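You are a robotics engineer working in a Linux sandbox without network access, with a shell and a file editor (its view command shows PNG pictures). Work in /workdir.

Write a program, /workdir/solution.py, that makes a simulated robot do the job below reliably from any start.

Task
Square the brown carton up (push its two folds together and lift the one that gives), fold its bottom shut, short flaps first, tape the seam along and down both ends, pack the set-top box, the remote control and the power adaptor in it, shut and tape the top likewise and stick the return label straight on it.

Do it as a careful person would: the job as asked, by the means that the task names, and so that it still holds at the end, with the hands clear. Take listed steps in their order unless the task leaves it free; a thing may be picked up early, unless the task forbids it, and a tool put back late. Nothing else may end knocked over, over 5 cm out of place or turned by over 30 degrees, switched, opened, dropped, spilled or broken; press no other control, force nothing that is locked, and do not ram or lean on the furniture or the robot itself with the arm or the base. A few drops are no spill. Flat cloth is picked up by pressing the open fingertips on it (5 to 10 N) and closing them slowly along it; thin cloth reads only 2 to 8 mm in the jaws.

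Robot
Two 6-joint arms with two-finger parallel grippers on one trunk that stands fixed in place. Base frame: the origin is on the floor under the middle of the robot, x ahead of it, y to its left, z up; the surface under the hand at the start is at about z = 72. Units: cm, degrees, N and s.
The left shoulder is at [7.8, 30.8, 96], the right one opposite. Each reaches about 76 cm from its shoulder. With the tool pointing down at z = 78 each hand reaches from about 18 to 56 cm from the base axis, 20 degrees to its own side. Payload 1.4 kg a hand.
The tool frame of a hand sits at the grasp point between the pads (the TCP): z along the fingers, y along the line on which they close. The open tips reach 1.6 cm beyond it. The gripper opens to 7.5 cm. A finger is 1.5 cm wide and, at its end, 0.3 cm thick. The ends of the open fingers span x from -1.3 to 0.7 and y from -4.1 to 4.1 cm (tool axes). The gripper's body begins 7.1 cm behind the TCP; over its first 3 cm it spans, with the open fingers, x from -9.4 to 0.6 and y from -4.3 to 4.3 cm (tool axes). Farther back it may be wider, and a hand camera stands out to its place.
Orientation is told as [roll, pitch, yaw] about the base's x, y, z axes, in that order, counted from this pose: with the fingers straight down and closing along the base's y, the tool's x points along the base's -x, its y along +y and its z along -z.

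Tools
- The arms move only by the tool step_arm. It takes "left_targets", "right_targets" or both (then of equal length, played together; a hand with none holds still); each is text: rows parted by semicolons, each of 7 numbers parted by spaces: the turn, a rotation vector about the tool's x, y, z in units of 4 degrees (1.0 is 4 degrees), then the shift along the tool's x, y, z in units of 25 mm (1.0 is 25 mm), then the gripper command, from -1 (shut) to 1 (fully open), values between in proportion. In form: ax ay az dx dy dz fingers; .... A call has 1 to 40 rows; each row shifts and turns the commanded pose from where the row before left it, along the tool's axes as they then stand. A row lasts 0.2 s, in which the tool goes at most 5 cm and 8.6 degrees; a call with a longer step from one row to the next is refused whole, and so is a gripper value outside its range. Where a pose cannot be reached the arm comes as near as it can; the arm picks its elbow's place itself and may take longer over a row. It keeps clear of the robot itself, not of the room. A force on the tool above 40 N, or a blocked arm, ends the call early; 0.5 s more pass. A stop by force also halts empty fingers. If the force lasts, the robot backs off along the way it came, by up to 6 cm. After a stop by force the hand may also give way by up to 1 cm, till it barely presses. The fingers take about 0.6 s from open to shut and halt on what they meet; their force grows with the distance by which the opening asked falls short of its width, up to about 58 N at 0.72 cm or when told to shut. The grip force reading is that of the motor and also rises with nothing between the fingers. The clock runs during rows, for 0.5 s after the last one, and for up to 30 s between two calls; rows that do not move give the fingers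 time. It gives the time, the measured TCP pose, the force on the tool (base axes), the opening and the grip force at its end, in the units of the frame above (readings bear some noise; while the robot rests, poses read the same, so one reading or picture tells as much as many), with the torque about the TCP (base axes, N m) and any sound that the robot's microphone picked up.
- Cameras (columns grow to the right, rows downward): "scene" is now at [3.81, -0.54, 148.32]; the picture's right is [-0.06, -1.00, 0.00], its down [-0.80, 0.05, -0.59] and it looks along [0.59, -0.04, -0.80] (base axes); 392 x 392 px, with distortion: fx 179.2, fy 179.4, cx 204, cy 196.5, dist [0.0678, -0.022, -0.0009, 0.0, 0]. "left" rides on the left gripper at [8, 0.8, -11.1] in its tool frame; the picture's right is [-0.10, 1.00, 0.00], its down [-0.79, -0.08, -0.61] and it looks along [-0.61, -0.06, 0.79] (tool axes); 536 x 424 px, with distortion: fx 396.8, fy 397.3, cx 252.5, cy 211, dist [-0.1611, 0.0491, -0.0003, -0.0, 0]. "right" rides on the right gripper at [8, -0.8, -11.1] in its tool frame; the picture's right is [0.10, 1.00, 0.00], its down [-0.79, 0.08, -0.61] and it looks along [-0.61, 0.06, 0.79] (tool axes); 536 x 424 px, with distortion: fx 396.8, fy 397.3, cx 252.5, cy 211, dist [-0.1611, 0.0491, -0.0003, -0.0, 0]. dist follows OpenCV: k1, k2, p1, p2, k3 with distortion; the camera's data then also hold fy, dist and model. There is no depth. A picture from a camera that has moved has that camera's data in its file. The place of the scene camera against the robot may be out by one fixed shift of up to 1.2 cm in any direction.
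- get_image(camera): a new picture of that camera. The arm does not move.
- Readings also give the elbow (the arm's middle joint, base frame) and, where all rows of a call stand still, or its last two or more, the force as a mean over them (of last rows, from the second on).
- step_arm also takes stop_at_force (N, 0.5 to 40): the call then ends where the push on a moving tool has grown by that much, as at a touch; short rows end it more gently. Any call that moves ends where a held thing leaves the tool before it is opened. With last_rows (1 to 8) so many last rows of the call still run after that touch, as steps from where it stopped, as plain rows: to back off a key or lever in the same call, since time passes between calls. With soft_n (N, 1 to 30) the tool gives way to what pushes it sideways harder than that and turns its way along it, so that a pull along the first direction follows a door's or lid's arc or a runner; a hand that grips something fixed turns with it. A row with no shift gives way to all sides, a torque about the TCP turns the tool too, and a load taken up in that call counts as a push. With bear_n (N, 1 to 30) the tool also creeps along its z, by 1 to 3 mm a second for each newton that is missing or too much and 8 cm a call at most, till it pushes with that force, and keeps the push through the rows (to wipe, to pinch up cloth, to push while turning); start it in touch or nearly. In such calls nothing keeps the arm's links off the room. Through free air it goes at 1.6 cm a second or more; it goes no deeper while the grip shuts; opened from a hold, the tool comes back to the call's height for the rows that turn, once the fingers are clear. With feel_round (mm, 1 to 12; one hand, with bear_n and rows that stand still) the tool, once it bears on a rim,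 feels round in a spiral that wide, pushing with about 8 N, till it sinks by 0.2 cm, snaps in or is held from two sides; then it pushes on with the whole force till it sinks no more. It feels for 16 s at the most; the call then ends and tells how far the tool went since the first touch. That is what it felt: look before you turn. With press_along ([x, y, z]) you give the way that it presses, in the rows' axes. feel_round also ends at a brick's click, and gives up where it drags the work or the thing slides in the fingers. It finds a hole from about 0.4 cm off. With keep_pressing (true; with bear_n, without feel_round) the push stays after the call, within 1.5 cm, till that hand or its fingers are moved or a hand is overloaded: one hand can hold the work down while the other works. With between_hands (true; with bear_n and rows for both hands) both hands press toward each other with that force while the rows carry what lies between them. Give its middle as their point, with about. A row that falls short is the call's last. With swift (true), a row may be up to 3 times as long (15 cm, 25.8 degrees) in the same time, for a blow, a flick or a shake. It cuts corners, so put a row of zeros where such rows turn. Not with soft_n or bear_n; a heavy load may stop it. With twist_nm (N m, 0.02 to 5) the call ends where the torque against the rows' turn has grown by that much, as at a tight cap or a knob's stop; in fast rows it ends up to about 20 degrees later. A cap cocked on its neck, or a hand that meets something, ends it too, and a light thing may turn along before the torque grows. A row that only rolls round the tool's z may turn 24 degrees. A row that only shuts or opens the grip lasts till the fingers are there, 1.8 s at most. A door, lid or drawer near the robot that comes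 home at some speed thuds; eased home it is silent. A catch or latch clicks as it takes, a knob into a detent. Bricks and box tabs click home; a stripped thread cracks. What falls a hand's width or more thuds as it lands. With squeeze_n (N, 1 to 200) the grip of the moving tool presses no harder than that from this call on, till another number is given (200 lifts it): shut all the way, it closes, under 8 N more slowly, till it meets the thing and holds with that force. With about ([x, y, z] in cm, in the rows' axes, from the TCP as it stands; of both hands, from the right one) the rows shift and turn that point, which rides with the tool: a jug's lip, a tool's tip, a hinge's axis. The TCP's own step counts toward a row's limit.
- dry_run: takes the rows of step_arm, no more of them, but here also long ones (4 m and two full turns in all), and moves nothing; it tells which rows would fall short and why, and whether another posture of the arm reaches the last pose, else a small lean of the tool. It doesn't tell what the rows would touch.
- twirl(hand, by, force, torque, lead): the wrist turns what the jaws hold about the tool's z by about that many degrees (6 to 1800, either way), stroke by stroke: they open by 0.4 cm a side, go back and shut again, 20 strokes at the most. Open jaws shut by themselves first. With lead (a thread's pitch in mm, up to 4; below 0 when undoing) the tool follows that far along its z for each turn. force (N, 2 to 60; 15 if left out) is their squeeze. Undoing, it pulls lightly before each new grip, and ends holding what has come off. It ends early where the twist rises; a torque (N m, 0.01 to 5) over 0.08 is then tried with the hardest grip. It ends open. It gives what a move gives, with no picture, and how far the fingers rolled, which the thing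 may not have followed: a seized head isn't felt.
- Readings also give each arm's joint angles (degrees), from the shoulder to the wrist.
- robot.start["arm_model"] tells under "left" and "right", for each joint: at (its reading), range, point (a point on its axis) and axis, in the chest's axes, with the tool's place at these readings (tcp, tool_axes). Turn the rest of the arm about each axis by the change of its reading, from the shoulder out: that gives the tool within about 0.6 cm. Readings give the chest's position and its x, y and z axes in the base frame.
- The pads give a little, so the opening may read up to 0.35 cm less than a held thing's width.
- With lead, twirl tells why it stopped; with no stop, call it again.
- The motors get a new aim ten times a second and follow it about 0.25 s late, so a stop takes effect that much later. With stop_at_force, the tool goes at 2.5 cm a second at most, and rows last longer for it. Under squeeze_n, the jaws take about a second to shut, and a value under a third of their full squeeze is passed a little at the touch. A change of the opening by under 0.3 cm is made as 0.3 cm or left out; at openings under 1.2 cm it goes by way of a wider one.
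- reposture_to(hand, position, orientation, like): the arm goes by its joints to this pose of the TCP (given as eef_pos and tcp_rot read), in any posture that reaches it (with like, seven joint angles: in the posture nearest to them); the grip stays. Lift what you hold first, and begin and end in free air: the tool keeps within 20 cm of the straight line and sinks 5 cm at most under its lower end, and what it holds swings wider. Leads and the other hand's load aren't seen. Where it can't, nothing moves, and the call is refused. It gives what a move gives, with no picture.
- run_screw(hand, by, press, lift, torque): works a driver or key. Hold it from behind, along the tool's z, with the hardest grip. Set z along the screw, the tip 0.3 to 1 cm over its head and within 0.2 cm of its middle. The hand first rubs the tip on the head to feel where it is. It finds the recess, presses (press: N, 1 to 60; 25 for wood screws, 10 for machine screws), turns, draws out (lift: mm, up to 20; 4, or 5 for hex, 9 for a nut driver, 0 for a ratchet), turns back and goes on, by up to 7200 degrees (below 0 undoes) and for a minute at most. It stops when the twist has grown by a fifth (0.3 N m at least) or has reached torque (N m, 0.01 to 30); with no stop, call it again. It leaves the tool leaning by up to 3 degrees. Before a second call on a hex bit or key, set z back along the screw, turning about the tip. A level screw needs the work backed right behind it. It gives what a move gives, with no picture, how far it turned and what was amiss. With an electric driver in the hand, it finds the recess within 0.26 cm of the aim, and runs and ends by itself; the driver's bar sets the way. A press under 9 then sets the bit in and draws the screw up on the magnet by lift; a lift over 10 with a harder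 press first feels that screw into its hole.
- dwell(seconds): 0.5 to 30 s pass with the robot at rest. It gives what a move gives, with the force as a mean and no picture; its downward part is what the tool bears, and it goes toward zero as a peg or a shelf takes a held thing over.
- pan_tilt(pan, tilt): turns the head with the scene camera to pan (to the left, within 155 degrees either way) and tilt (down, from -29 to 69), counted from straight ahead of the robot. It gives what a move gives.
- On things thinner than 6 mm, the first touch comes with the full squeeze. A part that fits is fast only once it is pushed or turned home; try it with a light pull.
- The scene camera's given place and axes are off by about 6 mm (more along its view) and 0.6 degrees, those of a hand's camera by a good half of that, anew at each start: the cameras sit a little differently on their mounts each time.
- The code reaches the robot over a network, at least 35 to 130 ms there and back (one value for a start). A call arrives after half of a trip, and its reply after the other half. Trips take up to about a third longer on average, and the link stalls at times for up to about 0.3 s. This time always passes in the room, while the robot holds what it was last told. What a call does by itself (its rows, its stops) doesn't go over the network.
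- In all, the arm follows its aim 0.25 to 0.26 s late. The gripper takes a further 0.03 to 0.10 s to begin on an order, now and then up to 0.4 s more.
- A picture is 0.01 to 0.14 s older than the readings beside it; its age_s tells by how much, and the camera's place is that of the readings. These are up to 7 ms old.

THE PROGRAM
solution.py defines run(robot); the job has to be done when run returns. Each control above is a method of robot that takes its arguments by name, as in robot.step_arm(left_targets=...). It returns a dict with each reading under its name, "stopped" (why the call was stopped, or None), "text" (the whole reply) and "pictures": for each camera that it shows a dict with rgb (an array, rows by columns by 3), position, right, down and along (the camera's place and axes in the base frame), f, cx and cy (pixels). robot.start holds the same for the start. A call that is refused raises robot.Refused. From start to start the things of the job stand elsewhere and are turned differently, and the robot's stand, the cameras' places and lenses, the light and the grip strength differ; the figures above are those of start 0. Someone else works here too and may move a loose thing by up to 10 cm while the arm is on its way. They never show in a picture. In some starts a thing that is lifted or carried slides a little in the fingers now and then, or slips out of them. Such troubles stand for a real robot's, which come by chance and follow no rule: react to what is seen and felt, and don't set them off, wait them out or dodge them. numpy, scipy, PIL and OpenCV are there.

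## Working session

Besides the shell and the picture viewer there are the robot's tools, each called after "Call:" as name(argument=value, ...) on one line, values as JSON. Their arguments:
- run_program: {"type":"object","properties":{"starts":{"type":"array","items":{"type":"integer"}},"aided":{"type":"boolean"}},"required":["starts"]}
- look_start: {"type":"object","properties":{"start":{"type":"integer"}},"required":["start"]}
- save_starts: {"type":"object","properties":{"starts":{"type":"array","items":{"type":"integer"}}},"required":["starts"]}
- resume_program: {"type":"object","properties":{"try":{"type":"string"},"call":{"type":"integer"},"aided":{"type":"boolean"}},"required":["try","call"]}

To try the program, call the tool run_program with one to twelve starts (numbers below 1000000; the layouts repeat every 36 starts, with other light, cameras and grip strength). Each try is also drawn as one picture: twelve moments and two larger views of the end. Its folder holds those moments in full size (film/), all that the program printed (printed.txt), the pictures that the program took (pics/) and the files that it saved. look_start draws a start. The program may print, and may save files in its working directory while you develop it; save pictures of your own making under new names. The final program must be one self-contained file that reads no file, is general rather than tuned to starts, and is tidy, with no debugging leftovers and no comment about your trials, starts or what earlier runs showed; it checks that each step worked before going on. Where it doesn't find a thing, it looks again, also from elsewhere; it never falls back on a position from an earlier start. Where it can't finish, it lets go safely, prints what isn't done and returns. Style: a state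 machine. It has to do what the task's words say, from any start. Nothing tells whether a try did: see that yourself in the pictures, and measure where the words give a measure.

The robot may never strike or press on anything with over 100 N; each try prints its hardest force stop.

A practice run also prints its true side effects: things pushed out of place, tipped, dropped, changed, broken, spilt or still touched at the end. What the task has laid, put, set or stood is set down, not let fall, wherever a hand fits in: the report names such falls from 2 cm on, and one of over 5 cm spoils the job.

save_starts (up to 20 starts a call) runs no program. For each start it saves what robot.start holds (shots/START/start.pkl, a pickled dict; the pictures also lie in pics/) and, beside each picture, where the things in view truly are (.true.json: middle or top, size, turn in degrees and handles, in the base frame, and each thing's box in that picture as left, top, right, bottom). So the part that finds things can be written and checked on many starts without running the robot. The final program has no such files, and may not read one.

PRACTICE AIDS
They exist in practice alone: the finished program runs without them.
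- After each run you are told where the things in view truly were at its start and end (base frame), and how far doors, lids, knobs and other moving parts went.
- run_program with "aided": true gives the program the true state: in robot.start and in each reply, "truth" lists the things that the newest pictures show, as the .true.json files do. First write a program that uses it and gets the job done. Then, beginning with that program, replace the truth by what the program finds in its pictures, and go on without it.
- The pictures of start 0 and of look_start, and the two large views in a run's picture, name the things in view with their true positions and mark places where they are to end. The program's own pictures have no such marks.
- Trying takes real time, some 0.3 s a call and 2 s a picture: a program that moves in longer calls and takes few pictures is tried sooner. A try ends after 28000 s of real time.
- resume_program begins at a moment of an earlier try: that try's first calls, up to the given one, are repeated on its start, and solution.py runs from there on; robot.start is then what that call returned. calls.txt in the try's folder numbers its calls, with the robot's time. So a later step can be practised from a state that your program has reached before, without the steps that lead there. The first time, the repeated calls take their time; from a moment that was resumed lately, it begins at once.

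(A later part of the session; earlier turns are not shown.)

```bash
cd /workdir && cat src/moves.py
```

```text
# ---------------------------------------------------------------- handling things

class Roller:
    """Leads the roller of the gun in the right hand round the carton, and learns on the way where the faces lie."""

    def __init__(self, arms, carton):
        self.arms, self.carton, self.shift = arms, carton, np.zeros(3)

    def aim(self, row):
        return roller_aim(self.carton, *row).but(self.shift)

    def roll(self, *rows):
        """Tape is laid only along a straight line, so the roller is steered after each short step; tells what was heard."""
        arms, carton = self.arms, self.carton
        arms.heard = ""
        for row in rows:
            start, goal = arms.aim["right"].but(-self.shift), roller_aim(carton, *row)
            count = math.ceil(max(norm(goal.point - start.point) / 2.1, norm(rotvec(start.R.T @ goal.R)) / 7.5, 0.1))
            for k in range(1, count + 1):
                arrived = arms.move({"right": start.towards(goal, k / count).but(self.shift)}, speed=0.7)
                point = arms.now("right").point
                if not arrived or norm(self.shift) > 5 or abs((arms.aim["right"].point - point) @ carton.along) > 3.8:
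                    raise Trouble("the gun has met something")
                self.shift = self.shift - np.clip((point - carton.at) @ carton.away, -0.6, 0.6) * carton.away
        if abs(arms.opening("right") - Gun.width) > 0.8:
            raise Trouble("the tape gun has slipped")
        return arms.heard

    def bear(self, *rows):
        """Ends with the roller pressed on a face, which from then on counts as lying where it was met."""
        heard = self.roll(*rows, rows[-1])
        self.shift = self.shift - np.clip(self.arms.lag("right"), -2.2, 2.2) * unit(self.arms.aim["right"].push)
        return heard

    def start(self):
        """Sticks the tape's end to the far wall and lays it up to the middle of the seam."""
        if "rip" not in self.bear(*TAPE_START[1:]) + self.bear(*TAPE_UP):
            raise Trouble("the tape has not stuck to the end wall")
        self.roll(*TAPE_ON)

    def finish(self):
        """Lays the tape on and down the near wall, and cuts it by rocking the gun onto its blade."""
        self.bear(*TAPE_DOWN[1:])
        up = TAPE_DOWN[-1][1]
        for _ in range(6):
            rest = self.arms.now("right").point[2] - self.shift[2] - self.carton.height - TAIL
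            if rest < 0.3:
                break
            up -= min(0.7 * rest + 0.1, 1.2)
            self.roll((12.4, up, 49, -4.5, 1))
        if not any("snap" in self.roll((12.4, up, lean, -4, 1)) for lean in (42, 36, 29, 21)):
            print("the blade was not heard to cut")
        self.arms.move({"right": [self.aim(row) for row in TAPE_OFF[:2]]}, speed=0.7)

    def tear_off(self):
        """Draws the gun aside till the tape parts."""
        carton, now = self.carton, self.arms.now("right")
        clear = now.slack(np.sign((now.point - carton.at) @ carton.along) * 2 * carton.along + 2 * Z, 0)
        self.arms.move({"right": [clear, clear.but(4 * Z - 12 * carton.away)]}, speed=1.5)


class Handler(Planner):
    """The moves that the steps are made of."""

    def go(self, ways, **options):
        if not self.arms.move(ways, **options):
            raise Trouble("an arm was stopped")

    def through(self, stops, **options):
        """Moves through a list of stops, each with an aim for the same hands."""
        self.go({hand: [stop[hand] for stop in stops] for hand in stops[0]}, **options)

    def bear_down(self, hand, aim):
        """Builds a fingertip's push up by steps, and steers against what would make it slide off."""
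        aim, shift = firmest(hand, aim), np.zeros(3)
        for share in (0.2, 0.45, 0.7, 1, 1):
            if not self.arms.move({hand: aim.but(shift, push=share * aim.push)}, speed=1):
                self.go({hand: aim.but(shift, push=0.8 * share * aim.push)}, speed=1)
                return
            error = self.arms.now(hand).tip - aim.tip
            if error[2] < -2.5:
                raise Trouble("a finger has slid off the carton")
            shift = shift - 1.2 * level(error)

    def holding(self, hand):
        return hand in self.held and abs(self.arms.opening(hand) - self.held[hand][1].width) < 0.8

    def pick(self, thing, grasp):
        arms, hand, gap = self.arms, grasp.hand, grasp.gap
        self.rest(OTHER[hand])
        self.come_to(thing, {hand: grasp.hover(thing, gap)})
        self.go({hand: grasp.aim(thing, gap).but(3.5 * Z)}, speed=2)
        self.look_closely(thing, hand)
        self.go({hand: grasp.aim(thing, gap).but(2.9 * Z)})
        if gap - grasp.width < 2:
            arms.settle(hand, tolerance=0.15)
        self.go({hand: grasp.aim(thing, gap)}, speed=1)
        arms.settle(hand, tries=1)
        arms.grip(hand, 0)
        self.held[hand] = (thing, grasp)
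        if not self.holding(hand):
            raise Trouble(f"the {thing.name} was missed")
        arms.load[hand] = grasp.load(thing)
        self.go({hand: grasp.hover(thing, 0)}, speed=1.5)
        self.check_hold(hand)

    def check_hold(self, hand):
        if not self.holding(hand):
            raise Trouble(f"the {self.held[hand][0].name} has slipped out")

    def release(self, hand, place, gap):
        """Opens the hand on a thing that has come to stand at a place."""
        thing, _ = self.held.pop(hand)
        vars(thing).update(vars(place))
        self.arms.load[hand] = Load()
        self.arms.grip(hand, gap)

    def put(self, hand, place):
        arms, grasp = self.arms, self.held[hand][1]
        arms.travel({hand: grasp.hover(place, 0)}, self.obstacles())
        self.check_hold(hand)
        self.go({hand: grasp.aim(place, 0).but(2 * Z)}, speed=2)
        arms.settle(hand)
        self.go({hand: grasp.aim(place, 0).but(-0.3 * Z)}, speed=0.6)
        self.release(hand, place, grasp.gap)
        self.go({hand: grasp.hover(place, None)}, speed=2)

    def direct_grasp(self, thing, wanted):
        grasp, spare = best_of(wanted, lambda grasp: [self.grasp_room(grasp, thing, thing)], 1.0)
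        return grasp if spare > 0.15 else None

    def move_over(self, thing, grasp, place):
        self.pick(thing, grasp)
        self.put(grasp.hand, place)
        self.rest()
        self.locate(thing, self.views())

    def relay(self, thing, wanted, ideal):
        """Sets a thing where one of the wanted grasps can take it; else moves an item from beside it, or pushes it nearer."""
        plan, hands = self.plan_relay(thing, wanted, ideal), {grasp.hand for grasp in wanted}
        usual = [Grasp(hand, *hold) for hold in thing.holds() for hand in hands]
        if plan is None and self.direct_grasp(thing, usual) is None:
            plan = self.plan_relay(thing, usual, ideal)
        if plan is not None:
            self.move_over(thing, *plan)
            return
        loose = isinstance(thing, Item)
        if loose and not self.alone(thing).pinches(thing) and self.draw_near(thing, 0.3):
            return
        ground = Item(thing.at + 5 * unit(level(ideal - thing.at))).but(size=vec(20, 20, 3))
        others = sorted((item for item in self.items if item.floor == TABLE and item is not thing), key=lambda item: norm(item.at - thing.at))
        if not any(clearance(item.balls(), ground.blocks()) < 2 and self.move_clear(item, ground) for item in others):
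            if not (loose and self.draw_near(thing, -0.3)):
                raise Trouble(f"the {thing.name} is out of reach")

    def take(self, thing, wanted, ideal):
        """Takes a thing with one of the wanted grasps, after moving it to where that can be done; tells the hand."""
        for _ in range(6):
            grasp = self.direct_grasp(thing, wanted)
            if grasp is not None:
                self.pick(thing, grasp)
                return grasp.hand
            self.relay(thing, wanted, ideal)
        raise Trouble(f"the {thing.name} cannot be taken")

    def drag(self, thing, goal, points, first=0.0, push=0.0):
        """Slides a thing over the table with the fingertips."""
        frames, spare = self.plan_drag(thing, goal, points, first)
        if spare < -0.3:
            raise Trouble(f"the {thing.name} is out of reach")

        def stop(share, up=0.0, push=0.0):
            return {hand: dragging_aim(thing.towards(goal, share), points[hand], frames[hand], up, push) for hand in points}

        self.come_to(thing, stop(first, 5))
        self.through([stop(first, 1), stop(first, 0, push)], speed=1, hold=1)
        self.through([stop(share, 0, push) for share in np.linspace(0.2, 1, 5)], speed=1, hold=2)
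        self.through([stop(1), stop(1 + first / 3, 5)], speed=1.5)
        vars(thing).update(at=goal.at, yaw=goal.yaw)
        self.rest()

    def draw_near(self, item, least):
        """Pushes an item towards the nearest place where a hand can pinch it; tells whether there was the room to."""
        plan, spare = self.plan_nudge(item)
        if spare <= least:
            return False
        self.rest(OTHER[plan[1]])
        self.drag(item, *nudge(item, *plan))
        self.locate(item, self.views())
        return True

    def lead(self, goal):
        """Holds the carton between the fingertips by two walls and leads it to a goal."""
        arms, carton = self.arms, self.carton
        (way, frames), spare = self.plan_clamp(carton, goal)
        if spare < -0.8:
            raise Trouble("the carton is out of reach")

        def stop(stage, off=0.0, push=0.0, up=0.0):
            return {hand: clamp_aim(hand, frames[hand], stage, off, push).but(up * Z) for hand in SIDE}

        def check_span():
            if abs(norm(arms.now("left").tip - arms.now("right").tip) - way[0].span) > 1.8:
                self.go({hand: arms.now(hand).slack(3 * SIDE[hand] * heading(way[0].yaw), 0) for hand in SIDE}, speed=1.5)
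                raise Trouble("the carton is not between the fingers")

        self.come_to(carton, stop(way[0], 3.2, up=2))
        push = 7 if carton.taped or goal.tumbles > carton.tumbles else 4
        self.go(stop(way[0], 2), speed=2)
        arms.settle(*SIDE)
        self.through([stop(way[0]), stop(way[0], push=push)], speed=0.7, hold=2)
        for part in (way[1:4], way[4:]):
            check_span()
            self.through([stop(stage, push=push) for stage in part], speed=1.5, spin=4, hold=2 * (part[-1] is way[-1]))
        self.through([stop(way[-1]), stop(way[-1], 2.5), stop(way[-1], 3.2, up=2)], speed=1.5)
        vars(carton).update(at=goal.at, yaw=goal.yaw)
        self.rest()

    def move_clear(self, item, *places):
        """Sets an item clear of the carton's work place and of some other places; tells whether that could be done."""
        self.reserved = [block for place in (self.work_place(), *places) for block in place.surroundings()]
        plans = (self.plan_relay(item, [Grasp(hand, *hold) for hold in item.holds(12) for hand in hands], item.at) for hands in (["right"], SIDE))
        plan = next(filter(None, plans), None)
        self.reserved = []
        if plan is not None:
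            self.move_over(item, *plan)
        return plan is not None

    def clear_area(self, place):
        """Moves an item that is in the way of a place for a thing; tells whether there was one that could be moved."""
        return any(item.floor == TABLE and clearance(item.balls(), place.surroundings()) < 0 and self.move_clear(item, place) for item in self.items)

    def bring_out(self, place):
        """Moves an item that the upright carton would shut in, if need be onto another place for the carton."""
        return any(self.move_clear(item, place) or self.move_clear(item) or self.draw_near(item, 0)
                   for item in filter(self.shut_in, self.items))

    def make_ready(self, yaws, spare):
        """Slides the carton to a place where the next step has room, unless it stands at one."""
        for enough in (0.4, 0.2, 0.1, 0.0):
            now = spare(self.carton)
            if now >= enough:
                return
            goal, then = self.plan_station(self.carton, yaws, spare)
            if then < 0 and self.plan_stages(self.carton, self.carton, False)[1] < 0.2 and self.carton.yaw > 122:
                goal, then = self.plan_station(self.carton, (126, 132), lambda place: self.plan_stages(place, place, False)[1])
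            if then >= 0.45 or not self.clear_area(self.carton.but(at=STATION - 3 * Y, yaw=yaws[0])):
                if then < now + 0.2:
                    return
                self.lead(goal)
                self.look_round()

    def reach_flaps(self, flaps):
        """Brings the fingertips outside two flaps; tells a function that gives a hand's aim on its flap."""
        carton = self.carton
        frames, spare = self.plan_folding(carton, flaps)
        if spare < -1:
            raise Trouble("the flaps are out of reach")

        def aim(hand, angle, off=0.0, push=0.0, lower=0.0):
            return flap_aim(carton, flaps[hand], frames[hand], angle, off, push, max(lower, 0.3 * self.mishaps))

        self.come_to(carton, {hand: aim(hand, 0, 2.5).but(3 * Z) for hand in SIDE})
        self.go({hand: aim(hand, 0, 1.8) for hand in SIDE}, speed=2)
        self.arms.settle(*SIDE)
        return aim

    def bend(self, flaps, way, aim, helping=lambda aims: aims):
        """Leads hands along their flaps' arcs with the push that keeps them there; tells the last angle that they got to."""
        arms, extra, reached = self.arms, dict.fromkeys(flaps, 0.0), 0
        self.go(helping({hand: aim(hand, 0) for hand in flaps}), speed=1)
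        for angle, push in way:
            arrived = arms.move(helping({hand: aim(hand, angle, push=push + extra[hand]) for hand in flaps}), speed=1)
            if not arrived or any(arms.lag(hand) > 1.8 and extra[hand] > 4 for hand in flaps):
                break
            if angle < 60 and any(arms.lag(hand) < -3.5 and not self.carton.flaps[k] for hand, k in flaps.items()):
                self.go({hand: [arms.aim[hand].slack(), arms.aim[hand].slack(5 * Z)] for hand in SIDE}, speed=1.5)
                raise Trouble("a finger has slid over the edge of its flap")
            reached = angle
            extra = {hand: float(np.clip(extra[hand] + 2.5 * arms.lag(hand), 0, 5)) if k < 2 else
                     float(np.clip(extra[hand] + 1.5 * arms.lag(hand), -2, 6)) for hand, k in flaps.items()}
        return reached

    def leave_flaps(self, flaps, aim, reached):
        """Takes the fingertips back along the arcs and off the flaps, which spring back part of the way."""
        carton = self.carton
        carton.flaps, carton.skew = carton.flaps.copy(), 0.0
        for hand, k in flaps.items():
            carton.flaps[k] = np.clip(0.68 * (reached[hand] - 13), carton.flaps[k], 88)
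        ways = {hand: [aim(hand, back, 0.5 * (angle < 75)) for back in np.linspace(max(0, angle - 4), min(75, angle), 5)] for hand, angle in reached.items()}
        self.go({hand: way + [way[-1].but(4 * Z), aim(hand, 0, 2.5).but(3 * Z)] for hand, way in ways.items()}, speed=1.5)
        self.rest()

    def shut_short(self):
        """Bends the short flaps in together, so that their pushes balance, till the creases have set; tells whether both went."""
        aim = self.reach_flaps(SHORT_FLAPS)
        reached = self.bend(SHORT_FLAPS, SHORT_FOLD, aim)
        if reached == SHORT_FOLD[-1][0]:
            self.arms.dwell(20)
        went = reached == SHORT_FOLD[-1][0] and max(map(self.arms.lag, SIDE)) < 1.5
        self.leave_flaps(SHORT_FLAPS, aim, dict.fromkeys(SIDE, reached))
        return went

    def shut_long(self):
        """Shuts the long flaps in turn, one that is bent already first; tells whether both went.

        The other hand takes up the push: low on its flap while that stands, and by pressing it down once it is shut."""
        carton, aim, reached = self.carton, self.reach_flaps(LONG_FLAPS), dict.fromkeys(SIDE, 0)

        def helping(aims):
            (hand, working), = aims.items()
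            helper, counter = OTHER[hand], -level(working.push)
            if reached[helper]:
                return {**aims, helper: firmest(helper, aim(helper, 90).but(push=0.5 * counter - 15 * Z))}
            return {**aims, helper: aim(helper, 1.4 * norm(counter), lower=2.2).but(push=counter - 0.2 * norm(counter) * Z)}

        for hand, k in sorted(LONG_FLAPS.items(), key=lambda entry: -carton.flaps[entry[1]]):
            if carton.flaps[k]:
                self.go({hand: [aim(hand, 25), aim(hand, 50), aim(hand, 70, push=4), aim(hand, 90, push=9)]}, speed=1)
                reached[hand] = 90
                continue
            self.go(helping({hand: aim(hand, 0, 1)}), speed=1.5)
            reached[hand] = self.bend({hand: k}, LONG_FOLD, aim, helping)
            if reached[hand] < 90:
                break
            carton.flaps = np.where(np.arange(4) == k, 52, carton.flaps)
        else:
            self.arms.dwell(20)
        self.leave_flaps(LONG_FLAPS, aim, reached)
        return min(reached.values()) == 90

    def let_go(self):
        """Backs both hands off, sets down what they hold and brings them to rest.

        What has slipped out is to be looked for, unless it is an item that was over the open carton."""
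        arms, carton = self.arms, self.carton
        for hand in SIDE:
            aim = arms.aim[hand] = arms.now(hand).but(gap=arms.gap[hand])
            if hand in self.held and not self.holding(hand):
                thing = self.held[hand][0]
                inside = isinstance(thing, Item) and isinstance(carton, Carton) and carton.tumbles == 3 and carton.covers(aim.tip)
                self.release(hand, thing.but(at=level(aim.tip), known=inside, floor=TABLE + 0.7 * inside), min(5.0, thing.width + 3))
            ways = [arms.aim[hand].but(7 * unit(Z - share * aim.R[:, 2])) for share in (1, 0, 5)] + [arms.aim[hand].but(up * Z) for up in (3, 0)]
            arms.move({hand: best_of(ways, lambda way: [room(hand, way, self.obstacles())], 1.0)[0]}, speed=1.5)
        for hand in list(self.held):
            self.put(hand, self.held[hand][0])
        self.rest()
```

```bash
cd /workdir && cat src/ways.py src/arms.py
```

```text
# ---------------------------------------------------------------- the ways of the hands round the carton

class Grasp:
    """A hand's hold on a thing: the TCP's place and the tool's frame, both in the thing's own frame, and the width held."""

    def __init__(self, hand, point, R, width):
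        self.hand, self.point, self.R, self.width, self.gap = hand, point, R, width, min(WIDEST, width + 3)
        self.reach = 53 + 28 * norm(level(R[:, 2])) + norm(level(point))

    def aim(self, thing, gap):
        return Aim(level(thing.at, thing.floor) + thing.R @ self.point, thing.R @ self.R, gap)

    def hover(self, thing, gap):
        return self.aim(thing, gap).but(7 * Z)

    def load(self, thing):
        aim = self.aim(thing, 0)
        return Load(placed(thing.balls(), -aim.R.T @ aim.p, aim.R.T), thing.weight, self.R.T @ (thing.middle - self.point))


def dragging_aim(thing, point, R, up=0.0, push=0.0):
    """A fingertip at a point of a thing's own frame, counted from its top."""
    return tip_at(level(thing.at, thing.height + 0.7 * abs(R[2, 0]) + up) + thing.R @ point, R, push=-push * Z)


def nudge(item, place, hand):
    """A short push of an item towards a place: its goal, the fingertip's point behind the item, and the run-up as a share."""
    goal = item.towards(place, min(1, 9 / norm(place.at - item.at)))
    way = item.R.T @ unit(goal.at - item.at)
    edge = min(item.bulk()[0].size[:2] / 2 / (np.abs(way[:2]) + 1e-6))
    return goal, {hand: -(edge + 0.8) * way - (0.7 * item.size[2] - 0.1) * Z}, -3 / norm(goal.at - item.at)


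def squaring_aim(hand, flat, pitch, angle, push=0.0, down=0.0):
    """A fingertip's edge on one fold of the flat carton, level with its crease, as the fold that gives rises by an angle."""
    along, (cos, sin, _) = heading(flat.yaw), heading(angle)
    tip, chord = flat.at + (TABLE + 0.2) * Z - 18.8 * along, unit((22 + 15 * cos) * along + 15 * sin * Z)
    if hand == "left":
        lean, force = 33, push * level(chord) - (0.15 * push + 1.5) * (push > 0) * Z
    else:
        lean, force = -28, -push * chord - down * Z
        tip = tip + (22.6 + 15 * cos) * along + (0.38 + 15 * sin) * Z
    return tip_at(tip, turn(Z, flat.yaw + 90) @ turn(X, -lean) @ turn(Y, -pitch) @ DOWN, push=force)


def leaning_wall(flat):
    """The end wall of a flat carton that is bent past square."""
    return Block((-24.7, 0, TABLE + 4.2), (15, 25, 0.5), turn(Y, 34)).placed(flat.at, flat.R)


class Stage:
    """The carton on its way to a goal, which may lie a tumble ahead: its bulk, and where and which way it is held.

    It is held by its end walls or, crosswise, by its long ones. For a tumble it is held by its centre of mass, where it follows
    the turn of the hands. It comes down on an edge while moving forward, so that the table tips it the rest of the way."""

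    TIPPING, SLIDING = ((0, 0.5, 0), (0, 1.0, -1.2), (0, 1.5, -0.6)), (-1.5, 2.2, -1.5, 2.2)
    TURNS, RUN_UPS = (75, 66, 66), (8, 5, 4)
    TUMBLE = ((0, 0, 0), (0.2, 0.6, 0.25), (0.45, 0.9, 0.5), (0.75, 0.9, 0.75), (1, 0.7, 1), (1, 0, 0.5), (1, -0.3, 0))

    def __init__(self, carton, goal, k, crosswise):
        bulk, point = carton.bulk()[0], self.SLIDING[carton.tumbles] * Z
        step, self.turn, tilt, lift, back = carton.towards(goal, k / 6), 0.0, 0.0, 0.0, 0.0
        if goal.tumbles > carton.tumbles:
            share, lift, back = self.TUMBLE[k] * vec(1, 1, self.RUN_UPS[carton.tumbles])
            step, self.turn, point = carton.towards(goal, share), share * self.TURNS[carton.tumbles], self.TIPPING[carton.tumbles]
            tilt = np.interp(k, (4, 5, 6), (self.turn, 0.65 * self.turn + 31.5, 90))
        R, middle = step.R @ turn(X, tilt), bulk.centre - carton.height * Z
        centre = level(step.at - back * step.away, TABLE + np.abs(R[2]) @ bulk.size / 2 - R[2] @ middle + lift)
        self.bulk, self.point = Block(middle, bulk.size).placed(centre, R), centre + R @ point
        self.yaw, self.span = (step.yaw - 90, carton.WIDTH) if crosswise else (step.yaw, carton.LENGTH)


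def clamp_aim(hand, R, stage, off=0.0, push=0.0):
    """The end of a finger's back on a wall. R is told in the stage's frame."""
    out = SIDE[hand] * heading(stage.yaw)
    point = stage.point + (stage.span / 2 + 0.6 * abs(R[0, 0]) + off) * out
    return tip_at(point, turn(Z, stage.yaw) @ turn(X, stage.turn) @ R, push=-push * out)


def flap_aim(carton, k, R, angle, off=0.0, push=0.0, inset=0.0):
    """A fingertip on the outer face of a flap, near its free edge. The hands lean apart where the short flaps come closest."""
    hinge, out, length = carton.hinge(k)
    R = turn(np.cross(Z, out), (k < 2) * np.interp(angle, (6, 36, 90, 128, 152), (0, 11, 11, 0, -6))) @ R
    cos, sin, _ = heading(angle)
    normal = cos * out + sin * Z
    thickness = 0.25 + 0.8 * abs(R[:, 0] @ normal) + 0.3 * abs(R[:, 1] @ normal)
    reach = length - inset - np.interp(angle, (15, 40, 90, 120), (1.7, 1.2, 1.7, 1.4) if k < 2 else (2.4, 2.2, 1.9, 1.9))
    point = hinge + reach * (cos * Z - sin * out) + (off + thickness) * normal
    return tip_at(point - 1.3 * (k < 2) * carton.away, R, push=-push * normal)


SHORT_FLAPS, LONG_FLAPS = {"left": 1, "right": 0}, {"left": 3, "right": 2}
SHORT_FOLD = ((6, 3), (14, 5), (24, 6), (36, 6), (50, 6), (70, 6), (90, 6), (110, 6), (128, 6), (140, 6), (152, 6))
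LONG_FOLD = ((6, 3), (14, 6), (24, 8), (36, 8.5), (50, 8.5), (65, 8.5), (80, 9), (90, 10.5))


def flap_block(carton, k, angle, inward):
    """A flap, made thicker on its inner or its outer side."""
    hinge, out, length = carton.hinge(k)
    cos, sin, _ = heading(angle)
    R = np.column_stack([cos * out + sin * Z, np.cross(Z, out), cos * Z - sin * out])
    return Block(hinge + R @ (-1 if inward else 0.7, 0, length / 2), (2, carton.WIDTH if k < 2 else carton.LENGTH, length), R)


TAIL = 0.3
TAPE_START = ((-15, TAIL, -10, 0, 0), (-12.6, TAIL, -10, 1, 0), (-12.4, TAIL, -10, 5, 0))
TAPE_UP = ((-12.4, TAIL, -10, 5.5, 0), (-12.4, 4.2, -10, 5, 0), (-12.4, 4.9, -10, 2.5, 0), (-12.3, 6.5, -10, 1, 0), (-9.4, 6.7, -9, 0, 0),
           (-9, 6.1, -8, 0, 2), (-9, 6.1, -8, 0, 6))
TAPE_ON = ((-9, 6.1, -8, 0, 7), (1, 6.1, 0, 0, 7))
TAPE_DOWN = ((5.5, 6.1, 10, 0, 7), (7, 6.1, 14, 0, 7), (9.5, 6.1, 48, 0, 6.5), (10.6, 6.1, 49, 0, 5), (13.6, 6.1, 49, 0, 3), (13.6, 3.6, 49, 0, 0),
             (12.4, 3.4, 49, -2, 0), (12.4, 3.4, 49, -4.5, 0))
TAPE_OFF = ((13.5, 0.5, 32, 0, 0), (15.5, 1, 34, 0, 0), (15.5, 9, 30, 0, 0), (4, 10.5, 10, 0, 0), (-8, 10.5, -5, 0, 0))


def roller_aim(carton, along, up, lean, forward=0.0, down=0.0):
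    """The hand that has the gun's roller at a point from the carton's middle, the handle leant along the seam."""
    cos, sin, _ = heading(lean)
    gun = np.column_stack([-cos * Z - sin * carton.along, sin * Z - cos * carton.along, -carton.away])
    grip, R = gun @ (Gun.HANDLE - Gun.ROLLER), gun @ Gun.TAPING
    return Aim(carton.centre + along * carton.along + up * Z + grip, R, 0.0, forward * carton.along - down * Z, -R.T @ grip)


def straddle_aim(carton, R, up, push=0.0):
    """Open fingers on both long flaps, by the end of the seam."""
    return tip_at(carton.rim + (6.8 - 0.05 * push) * carton.along + up * Z, R, np.interp(up, (0.7, 3.4), (4.8, 6.8)), -push * Z)


def steady_aim(carton, R, back, push=0.0):
    """A fingertip on the far flap, behind the gun."""
    return tip_at(carton.rim + carton.along + 5.3 * carton.away + 0.4 * Z + back * unit(Z - 1.5 * R[:, 2]), R, push=-push * Z)


def pinch_frame(side, slant, pitch):
    """One finger above a label and one below, in the label's frame."""
    return turn(Y, pitch) @ turn(Z, slant) @ axes(X, side * Y)


def peeling_aim(feeder, R, back, gap=0.0):
    way = unit(R[:, 2] * (1, 0, 1))
    return tip_at(feeder.point(Label.PINCH - 0.6 * abs(R[0, 0]) * X - back * way), feeder.R @ R, gap)


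def label_place(carton, across):
    """Where the label goes: lengthwise on the middle of a long flap."""
    return Label(carton.at + across * carton.away, carton.yaw + 180).but(floor=carton.rim[2], height=carton.rim[2], known=True)


def laying_aim(label, R, up, gap=0.0, back=0.0):
    """The fingers that hold the label's one end so high over its place, while its other end stays put."""
    free = 5 - Label.PINCH[0]
    return tip_at(label.point((5 - math.sqrt(free ** 2 - min(up, 4.2) ** 2) - back) * X + up * Z), label.R @ R, gap)


def dab_aim(label, R, along, across=0.0, up=0.0, push=0.0):
    return tip_at(label.point(vec(along, across, up + 0.7 * abs(R[2, 0]))), R, push=-push * Z)


def dabs(label, R, rows, columns):
    """The aims of a fingertip that presses on each spot of a grid in turn."""
    return [dab_aim(label, R, along, across, up, push) for along in rows for across in columns
            for up, push in ((1.2, 0), (0, 0), (0, 6), (0, 6), (0, 0), (1.2, 0))]


def packed(item, carton, along, across, floor, yaw):
    return item.but(at=carton.at + along * carton.along + across * carton.away, yaw=carton.yaw + yaw, floor=floor)


def packing_way(grasp, place, carton, lean, gap=0.0):
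    """The hand's way down the middle of the open carton and then aside to an item's place, leant off the far flap."""
    last = grasp.aim(place, gap)
    last = tip_at(last.tip + math.sin(math.radians(lean)) * place.width / 2 * Z, turn(carton.along, -lean) @ last.R, gap)
    across = (place.at - carton.at) @ carton.away
    top = carton.rim[2] + carton.LONG_FLAP + 1.5 - place.floor
    middle = -(across - 0.2 * lean) * carton.away
    return [last.but(middle + top * Z), last.but(middle + 6 * Z), last.but(4 * Z), last]


def carton_walls(carton):
    """The four walls of the upright carton, each with its open flap. The long flaps yield a little."""
    blocks = []
    for k in range(4):
        hinge, out, length = carton.hinge(k)
        thickness, width, aside = (3.3, carton.WIDTH, 1.5) if k < 2 else (0.3, carton.LENGTH, 0.9)
        middle = hinge + (length - carton.DEPTH) / 2 * Z + aside * out
        blocks.append(Block(middle, (thickness, width, length + carton.DEPTH), turn(Z, bearing(out))))
    return blocks


# ---------------------------------------------------------------- moving the arms

STIFFNESS = vec(78, 78, 78, 10, 10, 10)
FRICTION_LAG = vec(0.25, 0.7, 0.5, 0.45, 0.45, 0.4)
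SAFE_LOW, SAFE_HIGH = LIMITS[:, 0] + vec(1, 1, 16, 0.7, 3, 1), LIMITS[:, 1] - vec(1, 1, 1, 0.7, 3, 1)
WIDEST = 7.5


class Load:
    """What a hand holds, in its tool frame: outline, weight and centre of mass."""

    def __init__(self, balls=NOTHING, weight=0.0, middle=TIP):
        self.balls, self.weight, self.middle = balls, weight, middle


def bend(hand, q, aim, load):
    """How far the joints' command has to lie beyond their angles for an aim's push and a load."""
    torque = np.cross(aim.R @ aim.at, aim.push) + np.cross(aim.R @ load.middle, load.weight * Z)
    wrench = 0.01 * np.r_[np.degrees(aim.push + load.weight * Z), torque]
    return np.degrees(jacobian(hand, q).T @ wrench / STIFFNESS)


def commanded_angles(hand, aim, load=Load()):
    q = solve_arm(hand, aim.p, aim.R)[0]
    return q + bend(hand, q, aim, load)


def firmest(hand, aim):
    """An aim with as much of its push as can be held: a hand that stays 12 cm off its command counts as blocked."""
    return aim.but(push=aim.push * min(1, 11.3 / norm(arm_pose(hand, commanded_angles(hand, aim))[0] - aim.p)))


class Arms:
    """Moves the soft arms: makes up for the joints' offsets and friction, and bends the command for a wanted push."""

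    def __init__(self, robot):
        self.robot, self.reply, self.heard = robot, robot.start, ""
        self.offset = {hand: np.zeros(6) for hand in SIDE}
        self.trim = {hand: np.zeros(6) for hand in SIDE}
        self.load = {hand: Load() for hand in SIDE}
        self.gap = {hand: min(WIDEST, self.opening(hand)) for hand in SIDE}
        self.sent, self.aim, self.lead, self.last_q = {}, {}, {}, {}
        for hand in SIDE:
            self.resync(hand)

    def reading(self, hand):
        R = Rotation.from_euler("xyz", self.reply[hand + "_tcp_rot"], degrees=True).as_matrix() @ DOWN
        return vec(*self.reply[hand + "_eef_pos"]), R

    def angles(self, hand):
        return solve_arm(hand, *self.reading(hand))[0] + self.offset[hand]

    def now(self, hand):
        return Aim(*arm_pose(hand, self.angles(hand)), self.opening(hand), at=self.aim[hand].at if hand in self.aim else TIP)

    def opening(self, hand):
        return float(self.reply[hand + "_opening"])

    def lag(self, hand):
        """How far a pushing hand has stayed short of its aim."""
        return float((self.aim[hand].point - self.now(hand).point) @ unit(self.aim[hand].push))

    def balls(self, hand):
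        return arm_balls(hand, self.now(hand), self.load[hand].balls)

    def resync(self, hand):
        """Takes up the measured pose as the one to go on from."""
        self.sent[hand], self.aim[hand] = self.reading(hand), self.now(hand).but(gap=self.gap[hand])
        self.last_q[hand], self.lead[hand] = self.angles(hand), np.zeros(6)

    def command(self, hand, aim):
        q = np.clip(solve_arm(hand, aim.p, aim.R)[0], SAFE_LOW - 3, SAFE_HIGH + 3)
        self.lead[hand] = np.clip(self.lead[hand] + 2.0 * (q - self.last_q[hand]), -FRICTION_LAG, FRICTION_LAG)
        self.last_q[hand] = q
        q = q + bend(hand, q, aim, self.load[hand]) - self.offset[hand] + self.lead[hand] + self.trim[hand]
        return arm_pose(hand, np.clip(q, SAFE_LOW, SAFE_HIGH))

    def rows(self, steps):
        """For equally long lists of aims the rows to send, each with the pose that it commands."""
        rows, poses = {hand: [] for hand in steps}, {hand: [self.sent[hand]] for hand in steps}
        for aims in zip(*steps.values()):
            legs = {hand: (*poses[hand][-1], *self.command(hand, aim)) for hand, aim in zip(steps, aims)}
            parts = max(math.ceil(max(norm(p - p0) / 4.8, norm(rotvec(R0.T @ R)) / 8.3, 0.1)) for p0, R0, p, R in legs.values())
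            for (hand, (p0, R0, p, R)), aim in zip(legs.items(), aims):
                self.gap[hand] = self.gap[hand] if aim.gap is None else aim.gap
                self.aim[hand], spin = aim.but(gap=self.gap[hand]), rotvec(R0.T @ R) / parts
                for k in range(1, parts + 1):
                    shift = poses[hand][-1][1].T @ (p - p0) / parts
                    rows[hand].append(" ".join("%.5f" % v for v in (*spin / 4, *shift / 2.5, 2 * self.gap[hand] / WIDEST - 1)))
                    poses[hand].append((p0 + (p - p0) * k / parts, R0 @ from_rotvec(spin * k)))
        return {hand: list(zip(rows[hand], poses[hand][1:])) for hand in steps}

    def send(self, targets):
        try:
            self.reply = self.robot.step_arm(**targets)
        except self.robot.Refused as refusal:
            if "may have moved" in str(refusal):
                self.dwell(0.5)
                for hand in SIDE:
                    self.resync(hand)
            raise Trouble(str(refusal)) from refusal

    def play(self, steps, slack=3.0):
        """Runs equally long lists of aims; False if the robot stopped early or ended far short of them.

        After a stop the robot goes on from the measured poses of both hands, after a shortfall from that of the one."""
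        rows = self.rows(steps)
        for first in range(0, len(next(iter(rows.values()))), 40):
            part = {hand: rows[hand][first:first + 40] for hand in steps}
            self.send({hand + "_targets": "; ".join(row for row, _ in part[hand]) for hand in steps})
            self.sent.update({hand: part[hand][-1][1] for hand in steps})
            self.heard += "".join(line for line in self.reply["text"].splitlines() if "heard" in line)
            short = [hand for hand in SIDE if self.reply["stopped"] or f"{hand} hand out of reach" in self.reply["text"]]
            for hand in short:
                self.resync(hand)
            if short:
                if self.reply["stopped"] or any(norm(self.now(hand).p - aims[-1].p) > slack for hand, aims in steps.items()):
                    return False
                return slack <= 1 or self.play({hand: aims[-1:] for hand, aims in steps.items()}, 1.0)
        return True

    def move(self, ways, speed=3.0, spin=7.0, hold=0):
        """Straight moves through one or more aims for each hand; speed and spin are those of one row."""
        ways = {hand: way if isinstance(way, list) else [way] for hand, way in ways.items()}
        steps, before = {hand: [] for hand in ways}, dict(self.aim)
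        for aims in zip(*ways.values()):
            count = max(math.ceil(max(norm(aim.p - before[hand].p) / speed, norm(rotvec(before[hand].R.T @ aim.R)) / spin,
                                      norm(aim.push - before[hand].push) / 3.0, 0.1)) for hand, aim in zip(ways, aims))
            for hand, aim in zip(ways, aims):
                steps[hand] += [before[hand].towards(aim, k / count) for k in range(1, count + 1)]
                before[hand] = aim
        return self.play({hand: s + s[-1:] * hold for hand, s in steps.items()})

    def swing_steps(self, hand, way, goal, speed=4.0):
        """The aims of a move by the joints, with a short halt at each corner."""
        steps, q0 = [], self.last_q[hand]
        for q1 in way:
            poses = [arm_pose(hand, q0 + (q1 - q0) * k / 8) for k in range(9)]
            count = math.ceil(8 / speed * max(max(norm(p1 - p0), norm(rotvec(R0.T @ R1)) / 1.9, 0.01)
                                              for (p0, R0), (p1, R1) in zip(poses, poses[1:])))
            steps += [Aim(*arm_pose(hand, q0 + (q1 - q0) * min(k / count, 1))) for k in range(1, count + 2)]
            q0 = q1
        return steps[:-1] + [goal]

    def settle(self, *hands, tolerance=0.2, tries=3):
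        """Corrects what is left between the aims and the measured poses, in free air."""
        for _ in range(tries):
            off = [hand for hand in hands if norm(self.now(hand).point - self.aim[hand].point) > tolerance]
            if not off:
                return
            for hand in off:
                error = np.clip(self.last_q[hand] - self.angles(hand), -3, 3)
                wanted = np.where(np.abs(error) > 0.12, np.sign(error) * FRICTION_LAG, self.lead[hand])
                turned = np.abs(wanted - self.lead[hand]) > FRICTION_LAG
                self.trim[hand] = np.clip(self.trim[hand] + np.where(turned, 0.6, 0.9) * error, -4, 4)
                self.lead[hand] = np.where(turned, 0.6 * wanted, self.lead[hand])
            self.play({hand: [self.aim[hand]] for hand in off})

    def grip(self, hand, gap):
        return self.play({hand: [self.aim[hand].but(gap=gap)] * 4})

    def dwell(self, seconds):
        self.reply = self.robot.dwell(seconds=seconds)

    def travel(self, goals, blocks):
        """Swings the hands to their aims, round the blocks and round each other."""
        stands = {hand: self.balls(hand) for hand in SIDE}
        steps = {}
        for hand, goal in goals.items():
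            held, other = self.load[hand].balls, stands[OTHER[hand]]
            start = self.aim[hand].but(gap=self.opening(hand))
            way = find_way(hand, start, goal.but(gap=start.gap), lambda aim: room(hand, aim, blocks, held=held, other=other, ease=1.5))
            steps[hand] = self.swing_steps(hand, way, goal)
            stands[hand] = arm_balls(hand, goal, held)
        longest = max(map(len, steps.values()))
        together = {hand: s + s[-1:] * (longest - len(s)) for hand, s in steps.items()}
        if len(steps) == 2 and all(apart(*(arm_balls(hand, together[hand][k], self.load[hand].balls) for hand in SIDE)) > 5
                                   for k in range(0, longest, 2)):
            arrived = self.play(together)
        else:
            arrived = all(self.play({hand: s}) for hand, s in steps.items())
        if not arrived:
            raise Trouble("an arm was stopped on its way")
```

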